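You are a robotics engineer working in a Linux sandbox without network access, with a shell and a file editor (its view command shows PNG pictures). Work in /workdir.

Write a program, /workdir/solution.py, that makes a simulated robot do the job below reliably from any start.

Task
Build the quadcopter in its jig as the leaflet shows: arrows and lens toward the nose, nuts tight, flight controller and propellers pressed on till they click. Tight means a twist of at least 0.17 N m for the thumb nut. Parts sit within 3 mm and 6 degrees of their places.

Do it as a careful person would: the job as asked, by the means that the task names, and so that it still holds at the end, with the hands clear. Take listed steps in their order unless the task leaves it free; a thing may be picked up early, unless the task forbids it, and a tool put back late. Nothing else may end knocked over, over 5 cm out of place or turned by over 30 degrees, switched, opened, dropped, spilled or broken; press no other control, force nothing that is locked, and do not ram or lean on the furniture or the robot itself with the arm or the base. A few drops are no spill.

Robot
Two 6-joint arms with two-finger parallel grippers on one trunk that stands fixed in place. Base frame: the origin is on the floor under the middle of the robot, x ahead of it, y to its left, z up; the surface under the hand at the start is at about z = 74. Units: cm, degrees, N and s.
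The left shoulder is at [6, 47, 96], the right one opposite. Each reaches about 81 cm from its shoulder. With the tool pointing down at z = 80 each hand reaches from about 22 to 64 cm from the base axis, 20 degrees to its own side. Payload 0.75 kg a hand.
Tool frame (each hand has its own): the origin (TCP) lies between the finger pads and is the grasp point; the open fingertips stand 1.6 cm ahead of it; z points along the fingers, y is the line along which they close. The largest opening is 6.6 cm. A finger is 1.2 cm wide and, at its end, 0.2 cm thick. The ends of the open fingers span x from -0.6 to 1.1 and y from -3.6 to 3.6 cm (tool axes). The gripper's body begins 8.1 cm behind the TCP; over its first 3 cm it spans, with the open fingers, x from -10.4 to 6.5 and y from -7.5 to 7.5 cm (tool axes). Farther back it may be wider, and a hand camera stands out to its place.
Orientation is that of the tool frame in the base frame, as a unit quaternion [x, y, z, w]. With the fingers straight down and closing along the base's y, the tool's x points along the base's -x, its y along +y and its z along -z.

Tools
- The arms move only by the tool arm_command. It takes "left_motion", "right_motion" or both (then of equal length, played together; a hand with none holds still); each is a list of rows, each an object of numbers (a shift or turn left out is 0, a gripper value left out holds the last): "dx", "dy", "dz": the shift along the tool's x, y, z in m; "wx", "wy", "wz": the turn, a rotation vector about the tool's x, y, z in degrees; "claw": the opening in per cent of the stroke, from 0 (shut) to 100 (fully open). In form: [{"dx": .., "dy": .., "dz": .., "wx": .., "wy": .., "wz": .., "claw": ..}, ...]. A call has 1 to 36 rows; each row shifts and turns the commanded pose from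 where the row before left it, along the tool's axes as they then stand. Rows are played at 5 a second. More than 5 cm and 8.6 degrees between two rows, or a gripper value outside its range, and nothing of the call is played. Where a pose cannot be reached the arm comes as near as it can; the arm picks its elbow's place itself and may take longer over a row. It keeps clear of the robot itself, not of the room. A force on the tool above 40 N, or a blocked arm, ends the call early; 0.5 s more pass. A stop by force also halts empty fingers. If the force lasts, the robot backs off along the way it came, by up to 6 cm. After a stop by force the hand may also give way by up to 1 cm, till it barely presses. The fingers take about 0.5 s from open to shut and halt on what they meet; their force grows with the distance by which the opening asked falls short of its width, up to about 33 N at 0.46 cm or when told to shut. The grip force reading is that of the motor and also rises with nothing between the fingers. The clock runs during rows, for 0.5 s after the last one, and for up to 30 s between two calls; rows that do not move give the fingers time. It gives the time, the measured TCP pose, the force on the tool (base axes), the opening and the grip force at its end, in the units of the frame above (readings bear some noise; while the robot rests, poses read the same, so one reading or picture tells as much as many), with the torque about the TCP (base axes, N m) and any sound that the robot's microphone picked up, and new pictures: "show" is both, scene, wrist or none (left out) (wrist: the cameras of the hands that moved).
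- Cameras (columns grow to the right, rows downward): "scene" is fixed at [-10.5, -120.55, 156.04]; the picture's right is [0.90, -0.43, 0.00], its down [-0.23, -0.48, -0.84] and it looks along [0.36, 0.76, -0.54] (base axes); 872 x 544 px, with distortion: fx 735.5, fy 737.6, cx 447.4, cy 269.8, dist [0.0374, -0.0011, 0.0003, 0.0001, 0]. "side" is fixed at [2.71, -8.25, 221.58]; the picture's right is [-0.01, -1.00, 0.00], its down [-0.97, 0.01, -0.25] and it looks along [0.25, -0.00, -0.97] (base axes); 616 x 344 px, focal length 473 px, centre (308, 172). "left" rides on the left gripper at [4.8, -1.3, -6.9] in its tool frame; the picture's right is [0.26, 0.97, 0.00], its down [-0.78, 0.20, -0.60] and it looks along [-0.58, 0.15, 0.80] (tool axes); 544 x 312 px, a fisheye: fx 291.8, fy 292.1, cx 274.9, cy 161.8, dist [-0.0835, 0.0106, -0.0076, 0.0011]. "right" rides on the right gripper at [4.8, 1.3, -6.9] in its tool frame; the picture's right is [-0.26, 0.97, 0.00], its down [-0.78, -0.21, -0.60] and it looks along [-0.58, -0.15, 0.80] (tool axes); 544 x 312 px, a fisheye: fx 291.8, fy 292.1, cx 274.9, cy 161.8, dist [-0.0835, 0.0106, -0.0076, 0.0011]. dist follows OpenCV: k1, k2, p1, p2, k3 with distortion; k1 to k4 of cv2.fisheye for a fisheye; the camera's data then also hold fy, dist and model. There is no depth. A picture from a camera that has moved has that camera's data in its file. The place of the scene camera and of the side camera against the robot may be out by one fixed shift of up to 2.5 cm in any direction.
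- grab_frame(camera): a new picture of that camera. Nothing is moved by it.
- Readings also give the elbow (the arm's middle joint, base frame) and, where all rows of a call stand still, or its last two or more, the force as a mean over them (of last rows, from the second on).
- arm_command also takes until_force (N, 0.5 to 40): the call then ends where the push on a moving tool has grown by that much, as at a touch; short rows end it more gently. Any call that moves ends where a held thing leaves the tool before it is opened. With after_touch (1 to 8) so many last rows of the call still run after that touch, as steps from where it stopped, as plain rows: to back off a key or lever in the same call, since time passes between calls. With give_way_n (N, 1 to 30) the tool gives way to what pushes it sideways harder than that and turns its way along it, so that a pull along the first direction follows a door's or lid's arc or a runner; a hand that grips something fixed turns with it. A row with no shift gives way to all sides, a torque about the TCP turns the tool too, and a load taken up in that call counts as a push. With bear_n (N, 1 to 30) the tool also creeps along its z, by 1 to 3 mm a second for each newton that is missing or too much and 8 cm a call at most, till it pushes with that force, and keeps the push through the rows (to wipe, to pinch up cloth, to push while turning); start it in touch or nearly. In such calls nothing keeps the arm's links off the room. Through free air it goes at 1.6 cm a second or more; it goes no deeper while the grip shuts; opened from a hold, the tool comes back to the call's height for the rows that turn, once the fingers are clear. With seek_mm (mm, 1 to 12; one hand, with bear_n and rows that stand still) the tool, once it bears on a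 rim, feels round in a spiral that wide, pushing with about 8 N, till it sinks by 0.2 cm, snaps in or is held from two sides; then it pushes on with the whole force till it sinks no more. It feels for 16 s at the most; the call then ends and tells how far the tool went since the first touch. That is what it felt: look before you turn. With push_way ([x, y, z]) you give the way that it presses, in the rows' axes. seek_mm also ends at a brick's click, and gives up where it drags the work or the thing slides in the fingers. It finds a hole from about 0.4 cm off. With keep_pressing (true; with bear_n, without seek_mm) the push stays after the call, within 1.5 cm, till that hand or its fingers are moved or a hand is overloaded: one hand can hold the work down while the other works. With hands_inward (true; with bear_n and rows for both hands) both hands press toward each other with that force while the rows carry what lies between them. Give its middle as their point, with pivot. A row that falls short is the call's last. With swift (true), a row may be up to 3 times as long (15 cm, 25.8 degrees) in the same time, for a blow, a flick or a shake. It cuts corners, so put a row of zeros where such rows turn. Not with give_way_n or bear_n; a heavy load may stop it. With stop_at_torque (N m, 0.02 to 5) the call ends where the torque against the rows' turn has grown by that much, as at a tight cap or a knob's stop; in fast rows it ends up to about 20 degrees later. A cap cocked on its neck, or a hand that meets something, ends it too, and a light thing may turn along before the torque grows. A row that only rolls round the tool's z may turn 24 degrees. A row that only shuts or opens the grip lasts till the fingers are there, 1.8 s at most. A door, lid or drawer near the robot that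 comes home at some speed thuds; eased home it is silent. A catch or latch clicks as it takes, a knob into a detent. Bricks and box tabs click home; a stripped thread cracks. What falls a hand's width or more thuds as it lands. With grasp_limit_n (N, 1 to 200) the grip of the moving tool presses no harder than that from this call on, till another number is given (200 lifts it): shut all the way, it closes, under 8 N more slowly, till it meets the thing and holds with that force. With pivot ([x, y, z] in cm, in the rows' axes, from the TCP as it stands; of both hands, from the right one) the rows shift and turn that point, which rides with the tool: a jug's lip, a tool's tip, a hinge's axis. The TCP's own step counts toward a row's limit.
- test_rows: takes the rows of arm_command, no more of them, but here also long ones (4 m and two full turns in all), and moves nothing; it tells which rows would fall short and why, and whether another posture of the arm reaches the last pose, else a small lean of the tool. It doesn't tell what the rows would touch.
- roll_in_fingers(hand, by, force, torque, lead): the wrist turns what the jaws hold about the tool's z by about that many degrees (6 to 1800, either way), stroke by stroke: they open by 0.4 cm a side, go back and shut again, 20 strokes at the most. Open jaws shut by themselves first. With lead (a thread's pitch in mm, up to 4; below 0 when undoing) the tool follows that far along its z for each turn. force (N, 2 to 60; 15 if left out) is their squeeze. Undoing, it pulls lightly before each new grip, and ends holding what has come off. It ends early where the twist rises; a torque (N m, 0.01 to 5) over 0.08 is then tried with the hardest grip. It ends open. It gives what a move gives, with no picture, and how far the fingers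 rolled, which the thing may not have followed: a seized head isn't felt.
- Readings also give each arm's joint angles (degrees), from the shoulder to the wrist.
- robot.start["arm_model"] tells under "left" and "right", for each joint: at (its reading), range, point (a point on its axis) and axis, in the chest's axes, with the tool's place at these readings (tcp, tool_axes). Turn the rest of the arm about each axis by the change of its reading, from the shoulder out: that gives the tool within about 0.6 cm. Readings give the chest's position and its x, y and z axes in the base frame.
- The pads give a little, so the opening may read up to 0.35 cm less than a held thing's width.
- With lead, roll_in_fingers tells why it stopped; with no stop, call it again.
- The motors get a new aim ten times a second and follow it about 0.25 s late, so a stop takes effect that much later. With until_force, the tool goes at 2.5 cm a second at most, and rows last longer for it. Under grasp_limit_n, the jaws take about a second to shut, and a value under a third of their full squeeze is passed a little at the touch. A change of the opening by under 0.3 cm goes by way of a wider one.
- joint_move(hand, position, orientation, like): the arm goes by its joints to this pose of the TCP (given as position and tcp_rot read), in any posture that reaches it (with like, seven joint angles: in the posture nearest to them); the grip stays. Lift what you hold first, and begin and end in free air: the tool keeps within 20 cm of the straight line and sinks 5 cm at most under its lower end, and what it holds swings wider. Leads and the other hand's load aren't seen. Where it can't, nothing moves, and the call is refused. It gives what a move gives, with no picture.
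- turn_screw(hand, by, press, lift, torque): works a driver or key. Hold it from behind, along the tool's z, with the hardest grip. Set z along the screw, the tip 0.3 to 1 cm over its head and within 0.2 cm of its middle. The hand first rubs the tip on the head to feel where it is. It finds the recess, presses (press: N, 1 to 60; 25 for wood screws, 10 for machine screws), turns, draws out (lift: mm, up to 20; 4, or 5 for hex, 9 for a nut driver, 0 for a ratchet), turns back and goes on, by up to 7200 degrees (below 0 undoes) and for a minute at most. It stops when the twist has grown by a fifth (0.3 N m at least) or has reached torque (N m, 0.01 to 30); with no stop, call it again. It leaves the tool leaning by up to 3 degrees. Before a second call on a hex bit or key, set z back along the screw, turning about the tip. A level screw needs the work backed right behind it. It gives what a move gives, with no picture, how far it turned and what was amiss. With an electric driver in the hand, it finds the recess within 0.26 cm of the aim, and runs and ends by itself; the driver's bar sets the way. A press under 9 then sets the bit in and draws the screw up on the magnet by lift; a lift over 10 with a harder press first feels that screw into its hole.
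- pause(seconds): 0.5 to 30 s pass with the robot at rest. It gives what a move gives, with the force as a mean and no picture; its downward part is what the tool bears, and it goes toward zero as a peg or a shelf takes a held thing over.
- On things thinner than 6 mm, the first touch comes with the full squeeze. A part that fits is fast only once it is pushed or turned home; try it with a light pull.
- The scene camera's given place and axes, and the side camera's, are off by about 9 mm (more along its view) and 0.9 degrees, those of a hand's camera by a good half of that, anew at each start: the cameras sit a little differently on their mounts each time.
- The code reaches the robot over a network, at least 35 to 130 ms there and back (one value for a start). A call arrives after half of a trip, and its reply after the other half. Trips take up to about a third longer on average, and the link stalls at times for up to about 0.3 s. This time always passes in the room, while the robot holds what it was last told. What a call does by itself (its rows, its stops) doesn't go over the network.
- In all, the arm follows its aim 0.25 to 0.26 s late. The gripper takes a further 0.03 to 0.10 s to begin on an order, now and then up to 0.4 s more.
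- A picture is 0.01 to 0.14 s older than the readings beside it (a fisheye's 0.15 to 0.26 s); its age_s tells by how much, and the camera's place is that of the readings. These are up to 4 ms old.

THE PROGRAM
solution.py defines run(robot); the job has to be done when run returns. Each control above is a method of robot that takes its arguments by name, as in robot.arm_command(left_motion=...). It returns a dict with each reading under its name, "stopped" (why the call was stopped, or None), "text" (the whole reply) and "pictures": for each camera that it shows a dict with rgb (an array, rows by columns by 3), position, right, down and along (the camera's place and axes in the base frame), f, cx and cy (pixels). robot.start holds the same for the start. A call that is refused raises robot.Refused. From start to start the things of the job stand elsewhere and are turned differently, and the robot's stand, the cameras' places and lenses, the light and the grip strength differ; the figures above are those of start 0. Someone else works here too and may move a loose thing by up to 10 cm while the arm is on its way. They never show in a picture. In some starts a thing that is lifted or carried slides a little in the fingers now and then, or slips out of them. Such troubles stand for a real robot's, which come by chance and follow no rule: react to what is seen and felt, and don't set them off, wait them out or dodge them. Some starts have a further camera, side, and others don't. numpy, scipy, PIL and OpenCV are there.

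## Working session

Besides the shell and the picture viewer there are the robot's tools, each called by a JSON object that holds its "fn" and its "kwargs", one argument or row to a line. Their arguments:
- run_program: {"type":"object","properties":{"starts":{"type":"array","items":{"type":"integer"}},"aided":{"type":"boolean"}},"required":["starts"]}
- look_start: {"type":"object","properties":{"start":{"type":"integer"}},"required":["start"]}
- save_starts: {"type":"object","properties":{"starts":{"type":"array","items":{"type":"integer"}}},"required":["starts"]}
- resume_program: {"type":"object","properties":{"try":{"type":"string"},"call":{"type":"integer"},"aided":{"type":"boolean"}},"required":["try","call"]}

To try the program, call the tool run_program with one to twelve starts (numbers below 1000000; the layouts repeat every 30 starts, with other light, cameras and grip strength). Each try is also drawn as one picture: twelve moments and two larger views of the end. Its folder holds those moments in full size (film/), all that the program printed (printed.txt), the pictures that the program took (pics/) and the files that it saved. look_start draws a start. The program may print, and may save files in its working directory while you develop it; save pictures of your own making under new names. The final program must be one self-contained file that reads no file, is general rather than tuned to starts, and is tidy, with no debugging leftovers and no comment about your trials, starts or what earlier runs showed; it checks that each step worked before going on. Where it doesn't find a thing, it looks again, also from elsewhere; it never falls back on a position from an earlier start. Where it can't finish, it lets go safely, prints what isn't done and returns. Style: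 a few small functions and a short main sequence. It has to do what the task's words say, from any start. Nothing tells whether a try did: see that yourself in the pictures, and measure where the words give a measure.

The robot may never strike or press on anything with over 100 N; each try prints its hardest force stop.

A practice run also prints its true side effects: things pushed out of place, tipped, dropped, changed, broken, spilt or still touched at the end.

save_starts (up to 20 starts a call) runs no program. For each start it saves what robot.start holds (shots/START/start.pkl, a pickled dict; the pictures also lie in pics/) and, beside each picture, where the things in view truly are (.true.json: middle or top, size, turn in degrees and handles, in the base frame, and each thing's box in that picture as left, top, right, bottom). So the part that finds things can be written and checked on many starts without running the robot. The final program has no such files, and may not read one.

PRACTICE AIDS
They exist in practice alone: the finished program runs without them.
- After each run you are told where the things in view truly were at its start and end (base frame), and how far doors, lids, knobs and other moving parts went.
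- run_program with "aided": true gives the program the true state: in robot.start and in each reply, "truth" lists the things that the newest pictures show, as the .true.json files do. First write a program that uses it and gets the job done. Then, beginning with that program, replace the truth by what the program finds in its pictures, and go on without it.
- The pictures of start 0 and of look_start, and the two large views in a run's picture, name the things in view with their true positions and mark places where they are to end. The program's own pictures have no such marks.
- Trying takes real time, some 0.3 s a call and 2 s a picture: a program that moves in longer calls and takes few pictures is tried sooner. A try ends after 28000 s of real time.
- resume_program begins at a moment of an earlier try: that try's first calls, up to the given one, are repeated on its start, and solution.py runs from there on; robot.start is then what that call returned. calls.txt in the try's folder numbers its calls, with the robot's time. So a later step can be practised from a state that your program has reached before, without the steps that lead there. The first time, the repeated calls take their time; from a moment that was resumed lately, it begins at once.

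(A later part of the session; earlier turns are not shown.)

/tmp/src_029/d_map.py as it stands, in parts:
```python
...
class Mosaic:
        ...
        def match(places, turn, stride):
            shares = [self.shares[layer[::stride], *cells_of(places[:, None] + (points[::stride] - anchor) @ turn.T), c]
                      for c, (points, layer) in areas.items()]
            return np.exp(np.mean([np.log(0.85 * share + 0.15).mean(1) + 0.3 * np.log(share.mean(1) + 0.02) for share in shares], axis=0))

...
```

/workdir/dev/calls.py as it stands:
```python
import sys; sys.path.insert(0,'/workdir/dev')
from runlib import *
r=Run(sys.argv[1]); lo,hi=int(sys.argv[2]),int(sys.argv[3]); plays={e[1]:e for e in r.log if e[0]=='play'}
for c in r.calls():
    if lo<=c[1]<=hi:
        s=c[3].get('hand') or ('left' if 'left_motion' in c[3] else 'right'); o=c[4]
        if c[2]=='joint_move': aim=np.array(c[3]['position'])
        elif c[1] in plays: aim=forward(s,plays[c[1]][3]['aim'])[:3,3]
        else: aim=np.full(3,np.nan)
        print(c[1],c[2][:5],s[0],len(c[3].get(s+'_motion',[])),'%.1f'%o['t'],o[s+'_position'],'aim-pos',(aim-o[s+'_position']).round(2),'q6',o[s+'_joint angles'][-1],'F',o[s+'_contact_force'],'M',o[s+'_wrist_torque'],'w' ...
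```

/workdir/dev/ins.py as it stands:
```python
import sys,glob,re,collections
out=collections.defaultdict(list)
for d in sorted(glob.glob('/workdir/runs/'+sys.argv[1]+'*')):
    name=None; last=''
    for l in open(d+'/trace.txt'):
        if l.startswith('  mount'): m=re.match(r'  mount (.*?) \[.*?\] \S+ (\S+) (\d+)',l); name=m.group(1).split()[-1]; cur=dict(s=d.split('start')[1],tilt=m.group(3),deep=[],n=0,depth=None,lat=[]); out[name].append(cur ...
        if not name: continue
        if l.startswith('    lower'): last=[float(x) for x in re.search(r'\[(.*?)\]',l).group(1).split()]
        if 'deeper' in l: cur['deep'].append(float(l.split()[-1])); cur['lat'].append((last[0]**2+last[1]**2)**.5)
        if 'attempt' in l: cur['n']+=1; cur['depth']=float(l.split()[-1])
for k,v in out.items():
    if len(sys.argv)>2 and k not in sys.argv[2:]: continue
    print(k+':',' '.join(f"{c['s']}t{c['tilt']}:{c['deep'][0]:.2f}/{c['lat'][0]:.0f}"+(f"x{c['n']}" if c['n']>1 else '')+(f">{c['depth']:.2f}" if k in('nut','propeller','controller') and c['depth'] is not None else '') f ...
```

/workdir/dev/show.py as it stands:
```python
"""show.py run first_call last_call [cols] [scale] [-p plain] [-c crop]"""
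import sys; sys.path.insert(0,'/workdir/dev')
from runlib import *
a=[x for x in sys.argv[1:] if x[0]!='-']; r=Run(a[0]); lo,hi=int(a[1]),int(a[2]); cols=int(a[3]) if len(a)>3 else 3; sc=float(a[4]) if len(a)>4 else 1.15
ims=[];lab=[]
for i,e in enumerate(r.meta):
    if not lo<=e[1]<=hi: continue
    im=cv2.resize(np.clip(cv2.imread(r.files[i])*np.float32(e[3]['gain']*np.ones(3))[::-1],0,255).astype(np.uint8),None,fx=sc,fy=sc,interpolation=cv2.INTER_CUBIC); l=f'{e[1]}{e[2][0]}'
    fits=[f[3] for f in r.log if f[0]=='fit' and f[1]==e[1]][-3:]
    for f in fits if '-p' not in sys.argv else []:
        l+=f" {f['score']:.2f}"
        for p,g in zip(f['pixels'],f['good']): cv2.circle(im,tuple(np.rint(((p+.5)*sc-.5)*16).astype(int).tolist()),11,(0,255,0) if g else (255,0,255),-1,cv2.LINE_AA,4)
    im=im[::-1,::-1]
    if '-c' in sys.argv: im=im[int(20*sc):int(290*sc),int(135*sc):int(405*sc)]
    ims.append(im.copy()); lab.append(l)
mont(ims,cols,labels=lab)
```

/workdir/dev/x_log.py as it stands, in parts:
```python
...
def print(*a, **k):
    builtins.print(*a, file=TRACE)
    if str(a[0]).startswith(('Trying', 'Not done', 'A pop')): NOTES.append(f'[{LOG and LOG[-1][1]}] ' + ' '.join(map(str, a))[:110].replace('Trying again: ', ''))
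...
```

View /tmp/a.png

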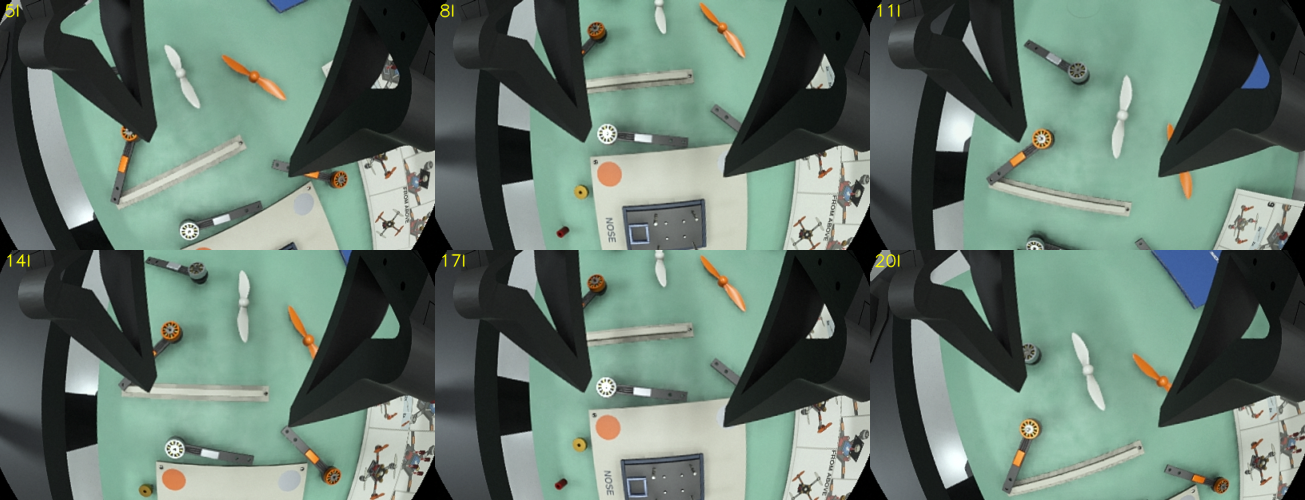

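```bash
cd /workdir; awk '/mount nut/{p=1} p' runs/029_start77/trace.txt | grep -v "lower\|miss \|  jig" | sed -n '1,130p' | cut -c1-150
```

```text
  mount nut [ 44.6 -18.9] 3.2 right 19 [-2.6 -2.6  5.7  0.   0.  30. ]
    see nut 0.75 [0.02 0.04 0.04 0.07 0.05 0.  ]
    see nut 0.7 [-0.03  0.01 -0.02  0.24  0.55 -0.  ]
    see nut 0.74 [ 0.05  0.   -0.02  0.21 -0.42 -0.02]
    opening 2.1 held [ 0.08 -0.05  0.03  0.33 -0.44  0.13]
    load [0.5, 0.8] 134 [ 0.03 -0.01  0.03 -0.   -0.08  0.01]
[924] t=1038 picked nut
    load [0.72, 0.79] 134 [ 0. -0.  0.  0. -0. -0.]
    load [0.71, 0.77] 134 [ 0.  0.  0.  0. -0. -0.]
    load [0.71, 0.75] 134 [ 0.  0.  0.  0. -0.  0.]
   mouth lies deeper by 0.08
   attempt 0 offset [-0.1 -0. ] depth 0.23
   strokes left 0 270
    see nut 0.6 [-0.11  0.13  0.03 -0.01 -0.    0.  ]
    stroke z 0.45 [0.07 0.11 0.07 0.03 0.06 0.09] 2.06
    see nut 0.59 [-0.02 -0.    0.01 -0.01  0.   -0.  ]
    stroke z 0.41 [0.1  0.1  0.09 0.06 0.08 0.07] 2.04
    see nut 0.56 [ 0.   -0.   -0.01 -0.01  0.    0.  ]
    stroke z 0.35 [0.13 0.08 0.08 0.06 0.04 0.1 ] 2.04
    see nut 0.53 [ 0.05  0.04  0.   -0.01  0.   -0.  ]
    stroke z 0.30 [0.07 0.09 0.06 0.12 0.09 0.05] 2.04
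    see nut 0.53 [-0.01 -0.03 -0.01 -0.01  0.    0.  ]
    stroke z 0.23 [0.11 0.11 0.09 0.1  0.11 0.07] 2.04
    see nut 0.55 [-0.01  0.01 -0.01 -0.01  0.    0.  ]
    stroke z 0.17 [0.09 0.08 0.09 0.07 0.1  0.08] 2.04
    see nut 0.49 [ 0.02  0.    0.   -0.01  0.   -0.  ]
    stroke z 0.12 [0.12 0.09 0.11 0.1  0.11 0.1 ] 2.04
    see nut 0.58 [-0.05 -0.03 -0.01 -0.01 -0.    0.  ]
    stroke z 0.06 [0.12 0.11 0.06 0.08 0.3  0.23] 2.1
    see nut 0.48 [ 0.04 -0.03  0.02 -0.    0.   -0.  ]
    stroke z 0.02 [0.16 0.26 0.11 0.25] 2.1
    see nut 0.55 [-0.    0.07 -0.   -0.01  0.   -0.  ]
    stroke z -0.00 [0.09 0.24 0.15 0.29] 2.08
   check nut 0.58 [ 0.    0.05  0.01 -0.07 -0.12 -0.01]
[1092] t=1269 ready 13
  mount nut [ 43.5 -33.4] 4.3 right 24 [  2.6  -2.6   5.7   0.    0.  -30. ]
    see nut 0.74 [ 0.05  0.01  0.05  0.08  0.05 -0.  ]
    see nut 0.65 [-0.03 -0.1   0.08 -0.34  0.26 -0.01]
    see nut 0.68 [-0.07 -0.11  0.06 -0.5   0.44 -0.04]
    opening 2.04 held [-0.04 -0.11  0.03 -0.62  0.48  0.02]
    load [0.15, 0.75] 124 [-0.07  0.02 -0.   -0.01 -0.65  0.04]
[1105] t=1287 picked nut
    load [0.74, 0.75] 129 [ 0.  0.  0.  0. -0. -0.]
    load [0.72, 0.77] 129 [ 0.  0.  0.  0. -0. -0.]
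    load [0.73, 0.78] 129 [ 0.  0.  0.  0. -0. -0.]
   mouth lies deeper by -0.38
   attempt 0 offset [-0.6  0.3] depth 0.14
   strokes left 13 120
    see nut 0.0 [ 0. -0.  0.  0.  0.  0.]
Trying again: a nut has come off its post
[1129] t=1321 MISHAP a nut has come off its post
   found [('nut', 0.39, [44.2, -2.8, 75.2], 1)] missing []
[1152] t=1352 ready 13
  mount nut [44.2 -2.8] 2.4 left 13 [2.6 2.6 5.7 0.  0.  0. ]
    see nut 0.53 [ 0.03  0.11 -0.03 -0.   -0.01  0.  ]
    see nut 0.51 [ 0.02 -0.01  0.02  0.04  0.01  0.  ]
    see nut 0.36 [-0.05  0.05  0.05 -0.8  -2.18  0.01]
    opening 2.06 held [ 0.07 -0.02 -0.11 -0.94 -2.29 -0.11]
    load [0.02, 0.4, 0.45] 137 [-0.17  0.07 -0.1  -0.15 -0.18  0.03]
[1171] t=1378 picked nut
    load [0.4, 0.4, 0.4] 137 [-0.  0.  0. -0.  0. -0.]
    load [0.39, 0.4, 0.43] 137 [ 0.  0.  0. -0. -0. -0.]
    load [0.39, 0.36, 0.44] 137 [ 0.  0.  0.  0.  0. -0.]
   mouth lies deeper by 0.57
   attempt 0 offset [-0.2 -0.1] depth 0.55
   strokes left 0 270
    see nut 0.31 [-0.  0.  0.  0.  0.  0.]
    stroke z 0.42 [0.07 0.12 0.06 0.05 0.06 0.03] 2.06
    see nut 0.31 [-0.  0.  0.  0.  0.  0.]
    stroke z 0.37 [0.07 0.06 0.03 0.07 0.04 0.07] 2.08
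    see nut 0.2 [-0.  0.  0.  0.  0.  0.]
Trying again: a nut has come off its post
[1225] t=1451 MISHAP a nut has come off its post
   found [('nut', 0.42, [48.8, 9.4, 80.2], 3)] missing []
[1240] t=1468 ready 13
   strokes left 0 270
    see nut 0.58 [ 0.1  -0.02 -0.04  0.   -0.   -0.  ]
    stroke z -0.36 [ 0.09  0.05  0.12  0.04  0.04 -0.01] 2.08
    see nut 0.34 [ 0.02 -0.17 -0.05  0.   -0.   -0.  ]
    stroke z -0.05 [0.06 0.12 0.12 0.06 0.04 0.05] 2.08
    see nut 0.37 [-0.01  0.01 -0.01 -0.   -0.   -0.  ]
    stroke z -0.01 [0.07 0.12 0.12 0.09 0.07 0.09] 2.08
    see nut 0.36 [ 0.03  0.   -0.04 -0.   -0.01  0.  ]
    stroke z -0.04 [0.05 0.11 0.08 0.06 0.1  0.08] 2.06
    see nut 0.37 [ 0.03 -0.03 -0.04 -0.   -0.01 -0.  ]
    stroke z -0.04 [0.07 0.09 0.09 0.07 0.08 0.03] 2.06
    see nut 0.43 [ 0.01  0.07 -0.05 -0.01 -0.   -0.  ]
    stroke z -0.05 [0.06 0.11 0.09 0.08 0.04 0.07] 2.04
    see nut 0.36 [ 0.01 -0.03 -0.04 -0.    0.   -0.  ]
    stroke z -0.04 [0.04 0.06 0.08 0.1  0.06 0.08] 2.06
    see nut 0.35 [-0.06 -0.   -0.01 -0.    0.   -0.  ]
    stroke z -0.01 [0.03 0.07 0.1  0.04 0.05 0.07] 2.04
    see nut 0.31 [-0.  0.  0.  0.  0.  0.]
    stroke z 0.00 [0.06 0.09 0.1  0.09 0.11 0.03] 2.04
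    see nut 0.41 [-0.   -0.04 -0.05 -0.   -0.   -0.  ]
    stroke z -0.05 [0.06 0.09 0.13 0.06 0.07 0.07] 2.04
    see nut 0.37 [ 0.06  0.02 -0.05 -0.01 -0.   -0.  ]
    stroke z -0.05 [0.09 0.1  0.09 0.12 0.1  0.03] 2.04
    see nut 0.33 [-0.04  0.01 -0.02 -0.   -0.    0.  ]
    stroke z -0.02 [0.1  0.09 0.11 0.09 0.11 0.05] 2.04
Trying again: a nut does not come tight
[1420] t=1700 MISHAP a nut does not come tight
   found [('nut', 0.5, [48.9, 9.3, 80.0], 4)] missing []
[1438] t=1719 ready 13
  mount nut [48.9  9.3] 0.8 left 0 [2.6 2.6 5.7 0.  0.  0. ]
    see nut 0.45 [-0.01  0.01  0.04  0.03 -0.04  0.  ]
    see nut 0.58 [0.03 0.05 0.08 0.75 0.36 0.  ]
    see nut 0.56 [-0.02  0.03  0.01  1.13  1.69 -0.01]
    opening 2.1 held [-0.11  0.02 -0.18  1.18  2.13 -0.01]
    load [0.23, 0.34, 0.43] 151 [-0.01  0.02 -0.1  -0.11 -0.06  0.  ]
[1455] t=1737 picked nut
    load [0.28, 0.3, 0.37] 152 [ 0. -0.  0.  0.  0.  0.]
    load [0.28, 0.33, 0.36] 152 [ 0.  0.  0. -0.  0. -0.]
    load [0.28, 0.33, 0.43] 152 [ 0. -0.  0.  0. -0. -0.]
   mouth lies deeper by 0.42
   attempt 0 offset [-0.4  0.2] depth 0.07
   attempt 1 offset [-0.6  0.4] depth 0.46
   strokes left 0 270
    see nut 0.33 [-0.  0.  0.  0.  0.  0.]
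    stroke z 0.42 [0.07 0.05 0.11 0.02 0.06 0.08] 2.1
    see nut 0.23 [-0.  0.  0.  0.  0.  0.]
Trying again: a nut has come off its post
[1496] t=1794 MISHAP a nut has come off its post
   found [('nut', 0.37, [48.7, 9.4, 80.1], 0)] missing []
   found [('orange propeller', 0.59, [59.8, -2.7, 74.9], 0), ('nut', 0.59, [36.0, -31.6, 74.7], 1), ('white propeller', 0.56, [55.0, -23.6, 74.9], 0),
[1609] t=1938 ready 13
  mount nut [48.9  9.4] 1.3 left 0 [2.6 2.6 5.7 0.  0.  0. ]
    see nut 0.52 [-0.04  0.03  0.04  0.07 -0.   -0.  ]
    see nut 0.52 [ 0.    0.03  0.01 -0.08 -0.29  0.  ]
    see nut 0.47 [-0.03  0.01  0.05 -0.3  -0.33 -0.01]
```

```bash
cd /workdir; python3 dev/calls.py 029_start77 1105 1129 | cut -c1-150; python3 dev/show.py 029_start77 1105 1130 3 1.5 -c
```

```text
1105 arm_c r 1 1287.2 [43.62, -33.7, 78.99] aim-pos [0.92 0.31 1.35] q6 -99.4 F [-1.9, -0.7, -4.6] M [-0.01, -0.07, 0.0] w 2.04  
1106 arm_c r 15 1291.2 [48.52, 4.2, 84.06] aim-pos [0.18 0.37 1.03] q6 -26.4 F [1.8, 2.2, 1.4] M [-0.07, 0.07, -0.09] w 2.06  
1107 joint r 0 1292.0 [48.36, 4.14, 83.59] aim-pos [0.34 0.43 1.5 ] q6 -26.7 F [-9.3, -10.1, 0.8] M [0.0, -0.06, -0.02] w 2.06  
1108 arm_c r 1 1292.8 [48.37, 4.15, 83.59] aim-pos [0.33 0.42 1.5 ] q6 -26.7 F [-9.0, -9.4, 0.4] M [-0.01, 0.0, -0.06] w 2.06  
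1109 joint r 0 1293.8 [48.84, 4.19, 84.58] aim-pos [0.76 0.34 3.33] q6 -26.4 F [7.8, 7.4, -2.2] M [-0.08, 0.04, 0.01] w 2.06  
1110 joint r 0 1294.6 [48.83, 4.07, 83.25] aim-pos [0.09 0.26 0.83] q6 -26.5 F [1.0, 1.4, 2.3] M [-0.12, 0.08, -0.07] w 2.06  
1111 arm_c r 1 1295.4 [48.8, 4.11, 83.15] aim-pos [0.12 0.22 0.93] q6 -26.5 F [1.2, 1.9, 2.7] M [-0.09, 0.07, -0.06] w 2.06  
1112 joint r 0 1296.4 [48.77, 4.07, 84.2] aim-pos [0.25 0.83 3.65] q6 -26.2 F [2.3, 0.6, -3.7] M [0.08, -0.05, 0.09] w 2.06  
1113 joint r 0 1297.2 [48.82, 4.07, 83.22] aim-pos [0.07 0.27 0.84] q6 -26.1 F [1.3, 1.0, 1.2] M [-0.05, 0.04, -0.04] w 2.06  
1114 arm_c r 1 1298.0 [48.81, 4.05, 83.11] aim-pos [0.08 0.29 0.95] q6 -26.1 F [0.9, 0.5, 2.1] M [-0.08, 0.05, -0.05] w 2.06  
1115 joint r 0 1299.0 [48.64, 3.98, 82.79] aim-pos [-0.27  0.98  3.97] q6 -26.1 F [18.6, 18.2, -8.2] M [0.01, -0.06, 0.04] w 2.06  
1116 joint r 0 1299.8 [48.27, 4.43, 83.23] aim-pos [0.4  0.37 2.33] q6 -26.2 F [8.3, 9.0, -1.7] M [0.0, 0.09, -0.05] w 2.06  
1117 joint r 0 1300.6 [48.49, 3.67, 83.7] aim-pos [0.76 0.45 3.69] q6 -26.5 F [1.1, 1.6, -4.4] M [0.09, 0.04, -0.11] w 2.04  
1118 joint r 0 1301.5 [48.75, 3.77, 83.09] aim-pos [-0.03  0.3   0.64] q6 -26.6 F [1.8, 2.6, 5.2] M [-0.15, 0.07, 0.0] w 2.04  
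1119 joint r 0 1302.2 [48.78, 3.81, 83.09] aim-pos [-0.05  0.26  0.47] q6 -26.6 F [0.8, 0.1, 4.9] M [-0.1, 0.09, -0.04] w 2.04  
1120 arm_c r 5 1303.8 [48.77, 3.8, 82.91] aim-pos [0.02 0.61 1.18] q6 12.7 F [-8.0, -10.2, 1.2] M [0.0, -0.01, 0.07] w 2.04  
1121 joint r 0 1304.6 [48.73, 3.8, 82.94] aim-pos [0.43 0.47 2.21] q6 12.9 F [-0.7, -0.1, -0.3] M [-0.07, 0.13, -0.05] w 2.04  
1122 arm_c r 2 1305.6 [48.74, 3.81, 82.95] aim-pos [0.42 0.46 2.2 ] q6 12.9 F [-1.9, -1.7, -0.3] M [0.02, -0.01, -0.04] w 3.56  
1123 joint r 0 1306.4 [48.71, 3.84, 84.78] aim-pos [0.5  0.61 3.58] q6 12.5 F [-0.3, 0.2, -3.7] M [0.01, -0.03, -0.07] w 3.56  
1124 arm_c r 2 1307.4 [48.71, 3.78, 86.59] aim-pos [0.41 0.63 3.51] q6 12.4 F [0.6, -0.2, -3.7] M [0.07, -0.06, -0.04] w 3.56  
1125 arm_c r 22 1313.7 [33.27, -65.62, 104.71] aim-pos [-0.18  0.01  0.74] q6 -1.0 F [5.0, -2.7, 1.4] M [0.05, 0.04, -0.07] w 3.56  
1126 joint r 0 1314.5 [33.19, -65.55, 104.7] aim-pos [-0.1  -0.06  0.75] q6 -1.1 F [4.8, -1.5, 0.2] M [-0.08, -0.04, -0.07] w 3.56  
1127 arm_c l 20 1319.3 [48.44, 4.79, 83.99] aim-pos [ 0.36 -0.06  0.68] q6 65.6 F [1.1, -0.3, 1.3] M [0.05, 0.01, -0.07] w 3.18  
1128 joint l 0 1320.1 [48.44, 4.82, 83.74] aim-pos [ 0.36 -0.09  0.93] q6 65.6 F [-3.8, 4.1, 1.8] M [0.0, -0.07, -0.07] w 3.18  
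1129 arm_c l 1 1320.9 [48.44, 4.82, 83.72] aim-pos [ 0.36 -0.09  0.95] q6 65.6 F [-3.1, 3.9, 1.5] M [0.02, -0.05, -0.09] w 3.18  
```

View /tmp/a.png

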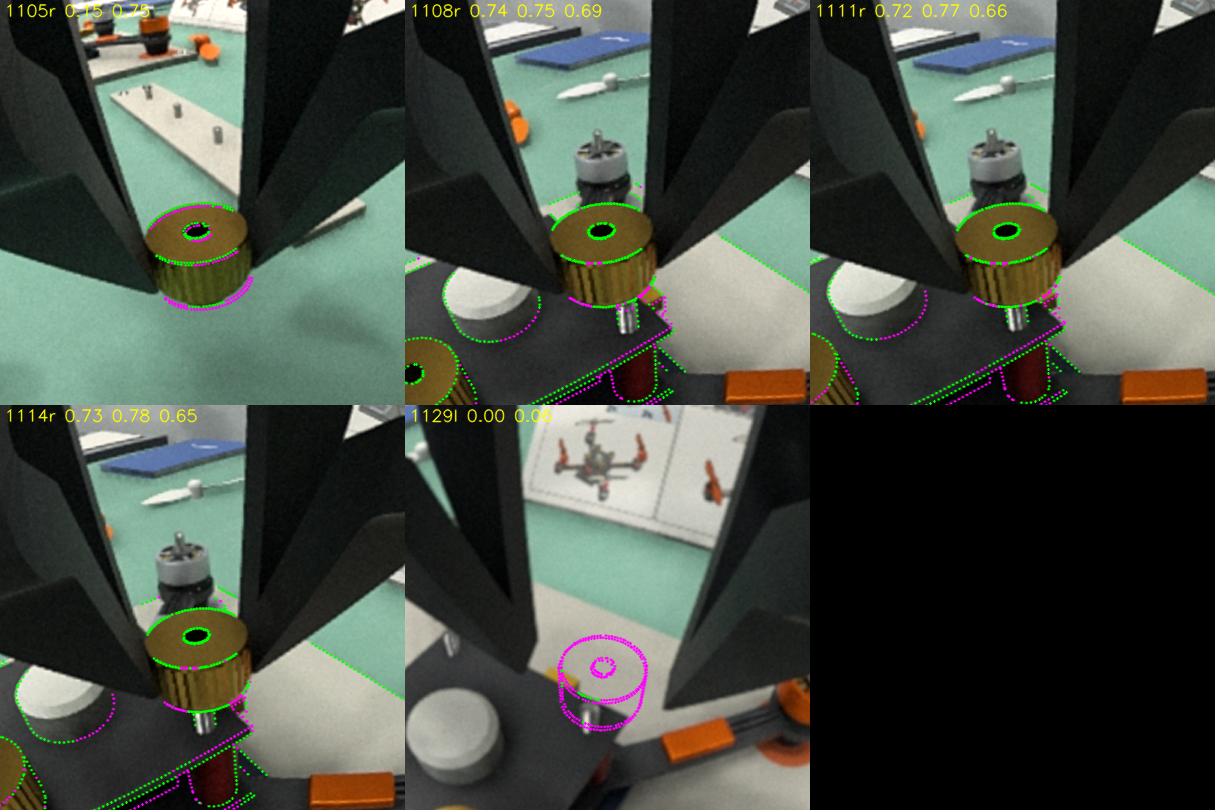

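```bash
cd /workdir; python3 dev/ins.py 029 2>&1 | fold -w 220
```

```text
arm: 60t19:.06/1 60t19:.10/3 60t0:.14/1 60t0:.03/1 66t0:.15/2 66t0:.07/1 66t13:-.07/1 66t19:-.05/1 67t0:-.02/1 67t0:.03/2x2 67t7:-.02/1 67t0:-.06/1 68t0:-.03/1 68t0:-.06/2 68t7:.01/2 68t7:-.15/2 71t13:.10/2x2 71t29:-.02/
2 71t0:.04/1x2 71t13:-.08/1 72t0:.04/2 72t19:.05/2x2 72t24:-.06/2 72t7:.20/3 74t0:.08/2 74t19:.13/2 74t0:-.04/2 74t7:-.05/2x3 75t0:-.04/1 75t0:-.02/1x2 75t0:-.03/1x2 75t0:.02/1x7 76t0:.13/1 76t19:-.05/1x2 76t24:.00/2 76t
7:.13/2x48 76t7:.08/2 77t0:.08/1x7 77t0:-.10/1 77t13:.06/1 77t7:.08/2 78t7:.10/1 78t7:.12/1 78t13:.05/1x2 78t24:-.01/1
board: 60t0:-.01/1 66t19:.00/1x3 67t13:-.03/2 68t0:.03/1 71t7:.02/1x8 72t13:-.08/3 74t0:-.02/1 75t7:.00/2x10 76t24:-.19/2 77t19:.02/1x48 77t19:.03/2 78t7:.04/0x2
controller: 60t0:.09/1>.37 66t19:.05/3x10>.35 67t43:-.21/2x48>-.25 67t24:-.01/1>.34 68t0:.08/1>.34 71t0:.04/0x3>.39 72t13:.07/2x8>.36 74t0:.09/1>.34 75t39:-.00/1>.35 76t19:.00/2x3>.37 77t0:.09/2>.38 78t7:.06/1x8>.34
camera: 60t0:.11/2 66t7:-.03/1 67t24:.07/1 68t34:-.06/2 71t0:.02/1 72t7:.02/1 74t0:.10/1 75t0:.05/2x2 76t7:.04/2 77t0:-.01/1x2 78t0:-.01/1
spacer: 60t0:.06/1 60t0:.10/2x5 60t0:.07/3x3 60t7:.06/1x3 66t7:.07/1 66t19:-.09/1 66t19:-.03/3 66t24:-.22/1 67t19:.01/2x2 67t29:-.09/2 67t34:.00/2 67t39:.00/2 68t19:-.04/3x3 68t24:-.08/3x2 68t34:.02/2 68t39:.02/3x8 71t0:
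-.00/2x2 71t7:-.00/1 71t7:.03/1x2 71t19:.77/4x8 72t7:.03/2 72t7:-.06/1 72t19:-.04/3 72t24:-.03/2x2 74t0:.09/1 74t0:.10/2x5 74t0:.09/2x8 74t19:.03/2x8 75t13:.04/2 75t39:-.02/2 75t39:-.03/2 75t0:.06/1 76t7:.06/1x3 76t19:.0
2/2x8 76t19:.05/2x21 76t29:-.02/2 77t0:.08/1x2 77t19:.02/1x3 77t29:-.01/1x5 77t34:-.03/2 78t0:.09/1 78t7:.05/0 78t7:.07/1 78t13:.03/1
plate: 60t0:.02/1x3 66t13:-.04/2 67t29:-.09/1 68t24:.03/2x2 71t7:-.01/2 72t13:-.03/2x2 74t0:.03/2 75t0:-.02/1 76t13:-.03/1x5 77t29:.01/1 78t7:.01/1
nut: 60t0:-.13/2>.23 60t0:.03/2>.20 60t13:-.00/2>.22 60t13:.18/1x13>.23 66t7:-.08/1>.24 66t13:-.06/2x6>.23 66t13:-.04/1>.24 66t24:.01/1>.20 67t19:-.12/1>.27 67t29:-.01/1>.21 67t29:-.10/2>.25 67t39:-.06/1x2>.22 68t13:-.03
/3x3>.24 68t24:.01/1x2>.29 68t29:-.02/2>.25 68t39:-.06/1>.22 71t0:-.03/2x3>.24 71t7:.01/1>.21 71t7:.02/1>.22 71t13:-.01/2x2>.23 72t7:.03/1x8>.25 72t13:-.08/2x2>.23 72t13:-.02/2>.23 72t24:-.45/2>.32 74t0:.02/1x3>.21 74t0:
.04/2x2>.22 74t0:.03/1>.21 74t0:.04/1x2>.24 75t0:.04/1x10>.23 75t24:-.05/1>.22 75t39:-.04/2>.24 75t0:.04/1>.21 76t0:-.02/1>.23 76t7:-.08/2>.24 76t13:-.02/1>.26 76t24:.06/2>.23 77t19:.08/1>.23 77t24:-.38/2>.14 77t13:.57/1
>.55 77t0:.42/2x2>.46 77t0:.55/2>.41 77t7:.49/2x5>.41 77t0:.55/1x2>.45 77t0:.51/2x2>.42 77t0:.50/1x2>.47 77t0:.44/1>.51 78t0:.04/1>.22 78t7:-.01/1x2>.26 78t13:.08/2>.24 78t13:-.06/2>.28
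propeller: 60t0:.05/2>.98 60t0:.13/1>.97 60t29:.01/2>.88 60t0:.13/1>.95 66t0:.01/1>.97 66t0:.01/1>.98 66t7:.01/3>.99 66t13:.02/2>.98 67t0:.08/1>.96 67t0:.12/1>.97 67t24:.04/1>.90 67t0:-.01/2>.92 68t0:.13/1>.99 68t0:.11/2
>.95 68t0:-.06/0>.99 68t24:.11/3x2>.93 71t0:.02/1>.97 71t0:.05/2>.95 71t7:.05/1>1.02 71t19:.00/2x2>.85 72t0:.06/2>.95 72t0:.06/1x2>.95 72t7:-.01/2>.97 72t13:.06/3>.98 74t0:.14/2x5>.93 74t0:.08/1x3>.98 74t0:.07/2x2>.96 74
t34:.18/2>.88 75t0:.11/2>.97 75t7:.07/1>.94 75t46:.05/2>1.00 75t13:.12/3x2>.91 76t0:-.05/3>.94 76t0:.02/1>.97 76t24:.07/1>.90 76t13:.02/2>.89 78t0:-.02/1>.93 78t7:-.03/2>1.00 78t19:.00/2x2>.98 78t24:.15/1>.95
```

```bash
cd /workdir; awk '/\[14[3-9][0-9]\]|\[15[0-9][0-9]\]/{p=1} p' runs/029_start72/trace.txt | grep -v "miss \|  jig" | sed -n '1,75p' | cut -c1-150; python3 dev/calls.py 029_start72 1456 1467 | cut -c1-150;
```

```text
[1466] t=1792 MISHAP stopped (left hand): the held thing left the tool; the commanded pose is now the measured one
[1469] t=1796 ready 14
   strokes left 0 270
    see nut 0.47 [ 0.   -0.02  0.01 -0.   -0.   -0.  ]
    stroke z -0.01 [0.16 0.26 0.14 0.26] 2.08
    see nut 0.38 [ 0.03  0.01 -0.01 -0.    0.    0.  ]
    stroke z -0.01 [0.2  0.27 0.18 0.24] 2.08
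    see nut 0.6 [-0.02  0.01 -0.02 -0.01 -0.   -0.  ]
    stroke z -0.02 [0.19 0.27 0.08] 0.9
  STOPPED 1505 joint_move stopped (left hand): the held thing left the tool; the commanded pose is now the measured one
Trying again: stopped (left hand): the held thing left the tool; the commanded pose is now the measured one
[1505] t=1843 MISHAP stopped (left hand): the held thing left the tool; the commanded pose is now the measured one
[1508] t=1847 ready 14
   strokes left 0 270
    see nut 0.57 [ 0.01 -0.02 -0.01 -0.    0.   -0.  ]
    stroke z -0.03 [0.18 0.14 0.21 0.17 0.22] 2.11
    see nut 0.49 [-0.01  0.01 -0.   -0.    0.   -0.  ]
    stroke z -0.00 [0.22 0.17 0.23 0.15 0.22 0.12] 2.08
    see nut 0.52 [ 0.   -0.01 -0.01 -0.   -0.    0.  ]
    stroke z -0.01 [0.25 0.19 0.22] 2.11
    see nut 0.55 [-0.01  0.01 -0.   -0.01 -0.01 -0.  ]
    stroke z -0.00 [0.26 0.1  0.23] 2.11
    see nut 0.54 [ 0.01 -0.   -0.01 -0.   -0.    0.  ]
    stroke z -0.01 [0.24 0.09 0.25] 2.11
    see nut 0.55 [ 0.02  0.01 -0.01 -0.   -0.    0.  ]
    stroke z -0.01 [0.27 0.11 0.23] 2.11
    see nut 0.47 [-0.  0.  0. -0. -0.  0.]
    stroke z 0.00 [0.24 0.15 0.28] 2.08
    see nut 0.46 [-0.01 -0.02  0.01 -0.   -0.    0.  ]
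    stroke z 0.01 [0.23 0.12 0.23 0.11 0.24 0.14] 2.08
    see nut 0.52 [ 0.03  0.01 -0.03 -0.   -0.   -0.  ]
    stroke z -0.03 [0.27 0.12 0.29] 2.08
    see nut 0.54 [-0.04  0.03 -0.01 -0.   -0.    0.  ]
    stroke z -0.01 [0.24 0.09 0.3  0.17 0.26] 2.08
    see nut 0.59 [ 0.02 -0.03 -0.02 -0.    0.   -0.  ]
    stroke z -0.02 [0.33 0.22 0.26] 1.41
    see nut 0.51 [-0.01 -0.01  0.02 -0.    0.   -0.  ]
    stroke z 0.02 [0.26 0.19 0.28] 2.08
Trying again: a nut does not come tight
[1662] t=2037 MISHAP a nut does not come tight
   found [('nut', 0.36, [42.8, 4.5, 80.8], 2)] missing []
[1685] t=2068 ready 14
   strokes left 0 270
    see nut 0.58 [ 0.12 -0.27 -0.04  0.02  0.01  0.  ]
    stroke z 0.27 [0.29 0.44] 1.76
   check nut 0.65 [-0.04 -0.01  0.03 -0.04  0.06 -0.01]
[1699] t=2093 ready 15
  mount nut [ 56.7 -29.1] 4.0 right 24 [  2.6   2.6   5.7   0.    0.  -15. ]
    see nut 0.75 [ 0.04  0.04 -0.05 -0.06  0.08 -0.  ]
    see nut 0.7 [-0.02  0.   -0.    0.    0.02 -0.  ]
    see nut 0.7 [-0.06 -0.07  0.03 -0.44  0.31 -0.02]
    opening 2.05 held [-0.04 -0.07 -0.02 -0.34  0.27 -0.12]
    load [0.83, 0.87] 129 [-0.02 -0.    0.02  0.1  -0.22 -0.05]
[1716] t=2115 picked nut
    load [0.82, 0.85] 129 [ 0. -0.  0.  0. -0. -0.]
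    lower 0.35 [ 0.7 -1.1  0.3] [1.3, 1.3, 2.0]
    load [0.82, 0.85] 129 [ 0. -0.  0.  0.  0. -0.]
    lower 0.35 [ 0.5 -0.2  0. ] [2.6, 1.0, 3.2]
    load [0.8, 0.82] 129 [ 0.  0.  0.  0. -0. -0.]
    lower -0.35 [0.8 1.4 8.1] [9.8, 9.5, -0.3]
   mouth lies deeper by -0.45
    lower -0.37 [ 1.9 -1.1 -0.1] [2.0, 0.4, 1.9]
    lower -0.54 [ 1.  -1.9  2.2] [-3.8, -5.1, -2.1]
   attempt 0 offset [-0.4  0.4] depth 0.32
   strokes left 13 135
    see nut 0.66 [-0.02 -0.02  0.03  0.    0.01 -0.  ]
    stroke z 0.45 [0.06 0.   0.04] 2.05
    see nut 0.68 [-0.    0.08  0.03 -0.    0.01  0.  ]
    stroke z 0.46 [0.03 0.01 0.05] 2.08
    see nut 0.68 [-0.04 -0.02 -0.02 -0.01  0.    0.  ]
    stroke z 0.41 [ 0.03 -0.02  0.03] 2.05
    see nut 0.67 [-0.   -0.    0.02 -0.01  0.01 -0.  ]
    stroke z 0.41 [0.06 0.02 0.05] 2.08
    see nut 0.67 [-0.01 -0.    0.02 -0.    0.01  0.  ]
    stroke z 0.40 [ 0.02 -0.01  0.  ] 2.05
1456 joint l 0 1778.0 [43.0, 4.49, 83.46] aim-pos [ 0.5  -0.64  2.78] q6 -128.5 F [0.9, -0.5, -4.1] M [-0.07, -0.01, -0.02] w 3.55  
1457 arm_c l 19 1783.7 [43.28, 4.79, 84.11] aim-pos [ 0.35 -0.07  0.56] q6 140.5 F [0.7, -0.8, 2.0] M [-0.02, 0.05, 0.0] w 3.14  
1458 joint l 0 1784.5 [43.24, 4.83, 83.84] aim-pos [ 0.39 -0.11  0.83] q6 140.5 F [-4.0, 5.0, -0.1] M [-0.08, 0.02, -0.05] w 3.14  
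1459 arm_c l 1 1785.2 [43.24, 4.84, 83.82] aim-pos [ 0.39 -0.12  0.85] q6 140.5 F [-4.5, 4.4, 1.2] M [-0.08, -0.02, -0.06] w 3.14  
1460 joint l 0 1786.1 [43.34, 4.82, 82.73] aim-pos [-0.13 -0.36  0.53] q6 140.8 F [1.7, 0.5, 3.2] M [0.03, 0.1, -0.06] w 3.14  
1461 joint l 0 1786.9 [43.26, 4.87, 81.67] aim-pos [-0.09 -0.46  0.69] q6 140.8 F [-1.6, 0.6, 1.6] M [0.09, 0.04, 0.06] w 3.14  
1462 arm_c l 2 1788.1 [43.27, 4.85, 81.64] aim-pos [-0.1  -0.44  0.72] q6 140.7 F [4.7, -5.8, 5.4] M [0.1, 0.1, 0.07] w 2.05  
1463 arm_c l 3 1789.3 [43.7, 5.03, 81.63] aim-pos [ 0.26 -0.54  1.01] q6 95.9 F [-4.8, 4.8, 0.4] M [0.06, 0.09, 0.11] w 2.08  
1464 arm_c l 3 1790.5 [44.56, 4.71, 81.72] aim-pos [-0.91 -0.76  0.92] q6 51.2 F [0.9, 3.4, -3.5] M [-0.14, -0.2, 0.14] w 1.89  
1465 arm_c l 3 1791.7 [44.82, 3.31, 82.04] aim-pos [-1.23  0.43  0.6 ] q6 6.1 F [13.1, -12.2, 0.9] M [0.08, 0.22, -0.16] w 0.13  
1466 joint l 0 1792.4 [44.83, 3.25, 82.32] aim-pos [ 0.39 -0.39  1.5 ] q6 5.7 F [-6.9, 6.0, -1.0] M [-0.08, -0.15, 0.02] w 0.0  stopped (left hand): t
1467 joint l 0 1793.3 [44.82, 3.23, 82.34] aim-pos [ 0.4  -0.42  1.76] q6 5.7 F [2.1, -2.5, -1.3] M [0.07, -0.03, 0.06] w 0.0  
```

```bash
cd /workdir; grep -v "miss \|  jig\|lower\|load\|see nut 0.[4-9]" runs/029_start66/trace.txt | grep -B32 -A28 "Trying again: a nut does" | cut -c1-150
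```

```text
    stroke z 0.13 [-0.01 -0.  ] 2.04
    stroke z 0.12 [-0.01  0.02] 2.04
    stroke z 0.10 [-0.01  0.07] 2.04
    stroke z 0.08 [ 0.01 -0.  ] 2.04
    stroke z 0.04 [-0.04 -0.03] 2.04
    stroke z 0.04 [-0.01 -0.  ] 2.04
    stroke z 0.02 [-0.02  0.01] 2.04
    stroke z -0.01 [0.02 0.05] 2.04
    stroke z -0.03 [-0.01 -0.01] 2.04
    stroke z -0.02 [-0.03  0.06] 2.04
    stroke z -0.03 [0.09 0.2 ] 2.1
    stroke z -0.02 [0.12 0.28] 2.07
   check nut 0.83 [-0.01  0.   -0.    0.24  0.03  0.02]
[1282] t=1522 ready 14
  mount nut [ 31.1 -29.5] 3.0 right 13 [  -2.6    2.6    5.7   -0.    -0.  -105. ]
    opening 2.1 held [ 0.09 -0.01  0.08 -0.05 -0.32 -0.01]
[1295] t=1540 picked nut
   mouth lies deeper by -0.04
   attempt 0 offset [-0.4  0.3] depth 0.24
   strokes left 0 270
    stroke z 0.46 [0.06 0.05 0.11 0.03 0.1  0.07] 2.1
    stroke z 0.43 [0.08 0.08 0.07 0.08 0.08 0.05] 2.1
    stroke z 0.38 [0.06 0.11 0.14 0.04 0.11 0.08] 2.1
    stroke z 0.32 [0.1  0.09 0.1  0.08 0.07 0.11] 2.1
    stroke z 0.27 [0.06 0.05 0.12 0.05 0.06 0.06] 2.1
    stroke z 0.23 [0.06 0.07 0.1  0.09 0.09 0.09] 2.1
    stroke z 0.17 [0.05 0.08 0.15 0.05 0.09 0.06] 2.1
    stroke z 0.12 [0.08 0.08 0.08 0.05 0.07 0.11] 2.07
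    stroke z 0.07 [0.29 0.23 0.15] 2.07
    stroke z 0.04 [0.1  0.24 0.07 0.22] 2.1
    stroke z 0.01 [0.14 0.26 0.07 0.26] 2.1
    stroke z 0.01 [0.08 0.26 0.12 0.24] 2.07
Trying again: a nut does not come tight
[1487] t=1802 MISHAP a nut does not come tight
   found [('nut', 0.45, [42.3, 5.0, 80.6], 2)] missing []
[1508] t=1823 ready 14
   strokes left 0 270
    stroke z 0.08 [0.17 0.27 0.1  0.29] 2.07
   check nut 0.7 [ 0.02  0.07  0.08  0.04 -0.34 -0.11]
[1522] t=1844 ready 15
  mount nut [ 29.3 -34.3] 4.0 right 24 [  2.6   2.6   5.7   0.    0.  -60. ]
    opening 2.07 held [-0.06 -0.15  0.09 -0.65 -0.29  0.25]
[1537] t=1863 picked nut
   mouth lies deeper by 0.01
   attempt 0 offset [-0.5  0.8] depth 0.2
   strokes left 7 150
    stroke z 0.45 [0.08 0.08 0.05 0.09] 2.07
    stroke z 0.44 [ 0.01  0.06 -0.    0.09] 2.07
    stroke z 0.43 [0.06 0.07 0.08 0.07] 2.07
    stroke z 0.39 [0.04 0.01 0.02 0.04] 2.07
    stroke z 0.36 [0.02 0.04 0.06 0.06] 2.04
    stroke z 0.35 [0.11 0.07 0.11 0.04] 2.04
    stroke z 0.31 [0.07 0.02 0.07 0.05] 2.04
    stroke z 0.30 [0.07 0.07 0.06 0.09] 2.04
    stroke z 0.26 [0.04 0.03 0.06 0.07] 2.04
    stroke z 0.25 [0.02 0.07 0.04 0.02] 2.04
    stroke z 0.19 [ 0.03 -0.01  0.05  0.11] 2.04
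    stroke z 0.14 [0.04 0.09 0.05 0.06] 2.04
    stroke z 0.10 [0.09 0.06 0.06 0.04] 2.04
    stroke z 0.08 [0.05 0.03 0.05 0.05] 2.04
    stroke z 0.09 [0.27 0.15 0.2 ] 2.1
```

```bash
cd /workdir; grep -n "stop_at_torque\|roll_in" dev/*.py | cut -c1-260; grep -l "torque" runs/*/printed.txt | head; cat > /tmp/tw.py <<'EOF'
import re,glob,sys,numpy as np
for d in sorted(glob.glob('/workdir/runs/'+sys.argv[1]+'*')):
    out=[];cur=None
    for l in open(d+'/trace.txt'):
        if l.startswith('   strokes'): cur=[l.split()[2],[]]; out.append(cur)
        m=re.match(r'    stroke z (\S+) \[(.*)\] (\S+)',l)
        if m: cur[1].append([float(x) for x in m.group(2).split()])
    s=''
    for t,st in out:
        a=np.concatenate(st) if st else np.zeros(1); med=np.median(a); k=[i for i,x in enumerate(st) if max(x)-med>.12]
        s+=f" t{t}:{len(st)}s/{len(k)} m{med:.2f}+{','.join('%.2f'%x for x in np.sort(a)[::-1][:3]-med)}"
    print(d[-2:],s.replace('0.','.'))
EOF
python3 /tmp/tw.py 029
```

```text
dev/x_e9.py:18:            o = hand.read(robot.roll_in_fingers(hand='right', by=400, force=15, torque=0.25, lead=0.8)); print([l for l in o['text'].split('\n') if not l.startswith(('left', 'right_', 'chest'))]); say('rolled')
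runs/003_start0/printed.txt
runs/015_start0/printed.txt
runs/019_start0/printed.txt
runs/021_start0/printed.txt
60  t0:8s/1 m.07+.26,.21,.11 t0:9s/2 m.08+.22,.22,.15 t7:18s/2 m.05+.23,.18,.17 t0:8s/1 m.08+.27,.24,.05
66  t7:15s/1 m.06+.23,.22,.10 t19:25s/2 m.00+.28,.20,.12 t0:12s/4 m.08+.21,.18,.18 t0:1s/0 m.22+.07,.05,-.05 t7:18s/4 m.06+.21,.19,.16
67  t0:9s/2 m.11+.27,.18,.09 t13:16s/1 m.06+.34,.18,.07 t0:9s/1 m.11+.28,.23,.11 t0:9s/1 m.10+.28,.19,.12
68  t0:9s/2 m.09+.31,.22,.15 t13:17s/2 m.02+.29,.24,.06 t0:9s/2 m.09+.27,.20,.16 t0:10s/2 m.10+.24,.23,.17
70 
71  t0:8s/1 m.10+.25,.23,.10 t7:14s/1 m.08+.19,.19,.06 t7:17s/2 m.08+.33,.30,.15 t19:26s/3 m.03+.37,.36,.16
72  t7:15s/2 m.07+.28,.21,.10 t19:25s/2 m.01+.26,.22,.06 t0:9s/0 m.07+.11,.07,.07 t0:3s/0 m.20+.07,.07,.06 t0:12s/0 m.22+.11,.08,.07 t0:1s/0 m.36+.08,-.08 t13:24s/8 m.05+.19,.18,.18
74  t0:8s/1 m.08+.32,.28,.13 t0:8s/1 m.09+.34,.26,.05 t0:8s/1 m.10+.35,.28,.04 t0:8s/1 m.09+.32,.27,.04
75  t0:8s/2 m.09+.27,.17,.14 t0:9s/2 m.09+.33,.27,.13 t0:9s/1 m.07+.34,.31,.06 t0:8s/1 m.09+.28,.25,.06
76  t0:8s/1 m.09+.33,.22,.09 t7:17s/2 m.06+.28,.25,.16 t19:25s/2 m.00+.37,.32,.12 t13:19s/2 m.04+.33,.31,.10
77  t0:10s/3 m.09+.21,.20,.17 t13:0s/0 m.00+.00 t0:2s/0 m.06+.06,.01,.01 t0:12s/0 m.08+.05,.04,.04 t0:1s/0 m.07+.04,.01,.01 t0:1s/0 m.07+.00,.00,.00 t0:12s/0 m.08+.07,.05,.05 t0:0s/0 m.00+.00 t0:0s/0 m.00+.00 t0:0s/0 m.00+.00 t0:0s/0 m.00+.00 t0:0s/0 m.00+.00 t0:12s/0 m.07+.07,.05,.05
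78  t0:9s/2 m.08+.24,.23,.16 t7:18s/3 m.07+.24,.20,.15 t7:20s/3 m.07+.21,.21,.17 t19:26s/3 m.01+.32,.31,.14
```

```bash
cd /workdir; grep -A16 "^\[1105\]" runs/029_start77/trace.txt | cut -c1-120; grep -A16 "^\[1716\]" runs/029_start72/trace.txt | cut -c1-120; python3 dev/calls.py 029_start72 1718 1734 | cut -c1-150; grep -h "check nut" runs/029*/trace.txt | sed 's/.*\[//' | awk '{printf "%s ", $3}'
```

```text
[1105] t=1287 picked nut
    load [0.74, 0.75] 129 [ 0.  0.  0.  0. -0. -0.]
    jig 0.69 673 [-0.05 -0.02  0.05  0.04  0.08 -0.17]
    lower 0.35 [ 0.8 -0.2  0.4] [1.0, 1.4, 2.3]
    load [0.72, 0.77] 129 [ 0.  0.  0.  0. -0. -0.]
    jig 0.66 660 [-0.04 -0.02  0.05  0.08  0.04 -0.12]
    lower 0.35 [ 1.1 -0.5  0.5] [1.3, 1.0, 1.2]
    load [0.73, 0.78] 129 [ 0.  0.  0.  0. -0. -0.]
    jig 0.65 673 [-0.04 -0.05  0.05  0.03  0.05 -0.09]
    lower -0.35 [0.5 1.8 7.6] [8.3, 9.0, -1.7]
   mouth lies deeper by -0.38
    lower -0.37 [ 2.1 -0.6  2.3] [1.8, 2.6, 5.2]
    lower -0.54 [ 2.5 -0.1  4. ] [0.8, 0.1, 4.9]
   attempt 0 offset [-0.6  0.3] depth 0.14
   strokes left 13 120
    see nut 0.0 [ 0. -0.  0.  0.  0.  0.]
Trying again: a nut has come off its post
[1716] t=2115 picked nut
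    load [0.82, 0.85] 129 [ 0. -0.  0.  0. -0. -0.]
    jig 0.8 486 [ 0.05 -0.01  0.02  0.15  0.33  0.25]
    lower 0.35 [ 0.7 -1.1  0.3] [1.3, 1.3, 2.0]
    load [0.82, 0.85] 129 [ 0. -0.  0.  0.  0. -0.]
    jig 0.79 473 [ 0.06 -0.03  0.01  0.16  0.33  0.28]
    lower 0.35 [ 0.5 -0.2  0. ] [2.6, 1.0, 3.2]
    load [0.8, 0.82] 129 [ 0.  0.  0.  0. -0. -0.]
    jig 0.77 490 [ 0.03 -0.01 -0.01  0.23  0.29  0.24]
    lower -0.35 [0.8 1.4 8.1] [9.8, 9.5, -0.3]
   mouth lies deeper by -0.45
    lower -0.37 [ 1.9 -1.1 -0.1] [2.0, 0.4, 1.9]
    lower -0.54 [ 1.  -1.9  2.2] [-3.8, -5.1, -2.1]
   attempt 0 offset [-0.4  0.4] depth 0.32
   strokes left 13 135
    see nut 0.66 [-0.02 -0.02  0.03  0.    0.01 -0.  ]
    miss [-0.1 -0.2  0.5]
1718 joint r 0 2118.9 [47.98, 4.88, 83.91] aim-pos [0.48 0.18 1.68] q6 -29.5 F [-2.8, -1.4, -0.2] M [-0.01, 0.01, 0.0] w 2.05  
1719 arm_c r 1 2119.7 [47.98, 4.87, 83.9] aim-pos [0.48 0.19 1.69] q6 -29.5 F [3.1, 4.2, 0.3] M [-0.1, 0.07, -0.01] w 2.05  
1720 joint r 0 2120.7 [48.74, 4.63, 85.22] aim-pos [0.54 0.28 2.02] q6 -29.6 F [-8.6, -8.1, -0.3] M [0.04, -0.12, -0.02] w 2.05  
1721 joint r 0 2121.5 [48.72, 4.52, 83.69] aim-pos [0.1  0.33 0.86] q6 -29.8 F [1.3, 1.3, 2.0] M [-0.02, 0.08, 0.0] w 2.05  
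1722 arm_c r 1 2122.3 [48.72, 4.52, 83.64] aim-pos [0.1  0.33 0.91] q6 -29.8 F [0.2, 0.4, 2.2] M [-0.04, 0.15, -0.05] w 2.05  
1723 joint r 0 2123.2 [48.68, 4.59, 84.59] aim-pos [0.22 0.82 3.74] q6 -29.8 F [0.5, -1.0, -4.5] M [0.0, -0.05, 0.05] w 2.05  
1724 joint r 0 2124.1 [48.68, 4.65, 83.65] aim-pos [0.11 0.23 0.88] q6 -30.1 F [2.6, 1.0, 3.2] M [-0.1, 0.1, -0.05] w 2.05  
1725 arm_c r 1 2124.9 [48.61, 4.59, 83.31] aim-pos [0.18 0.29 1.22] q6 -30.2 F [3.5, 2.6, 2.5] M [-0.12, 0.08, -0.04] w 2.05  
1726 joint r 0 2125.9 [48.42, 4.54, 83.45] aim-pos [-0.13  0.86  3.76] q6 -29.8 F [9.3, 8.2, -4.6] M [0.06, 0.06, 0.06] w 2.05  
1727 joint r 0 2126.7 [48.18, 4.91, 83.74] aim-pos [0.37 0.36 2.29] q6 -29.8 F [9.8, 9.5, -0.3] M [-0.11, 0.1, -0.01] w 2.05  
1728 joint r 0 2127.5 [48.52, 4.29, 84.7] aim-pos [0.47 0.24 2.94] q6 -30.3 F [11.3, 11.7, -2.1] M [0.07, -0.02, -0.05] w 2.05  
1729 joint r 0 2128.3 [48.63, 4.23, 83.36] aim-pos [-0.01  0.33  0.88] q6 -30.3 F [2.0, 0.4, 1.9] M [-0.03, 0.15, -0.05] w 2.05  
1730 joint r 0 2129.2 [48.54, 4.16, 83.41] aim-pos [0.33 0.66 2.88] q6 -30.5 F [-3.8, -5.1, -2.1] M [0.05, -0.04, -0.02] w 2.05  
1731 arm_c r 5 2130.8 [48.16, 4.47, 83.09] aim-pos [0.19 0.38 1.23] q6 28.8 F [-8.0, -11.8, 1.5] M [0.02, -0.04, 0.03] w 2.05  
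1732 joint r 0 2131.6 [48.14, 4.62, 83.19] aim-pos [0.39 0.32 2.13] q6 29.1 F [6.6, 8.3, 0.0] M [-0.06, 0.05, -0.04] w 2.05  
1733 arm_c r 2 2132.8 [48.14, 4.61, 83.19] aim-pos [0.39 0.33 2.13] q6 29.1 F [0.6, 1.6, 0.0] M [0.04, 0.02, -0.04] w 3.55  
1734 joint r 0 2133.6 [48.11, 4.69, 84.99] aim-pos [0.47 0.55 3.61] q6 28.2 F [1.6, 1.4, -3.6] M [0.03, -0.04, -0.05] w 3.55  
0.06 0.01 0. 0.01 0.09 -0. 0.08 0.07 0.09 0.04 0.12 0.06 0.1 0.02 0.08 0.07 0.1 0.05 0.05 -0.01 0.06 0.01 0.03 0.1 0.02 0.05 -0.02 -0.01 0.02 0.04 0.09 0.08 0.07 0.09 0.08 0.13 0.01 0.07 0.08 0.06 -0.04 
```

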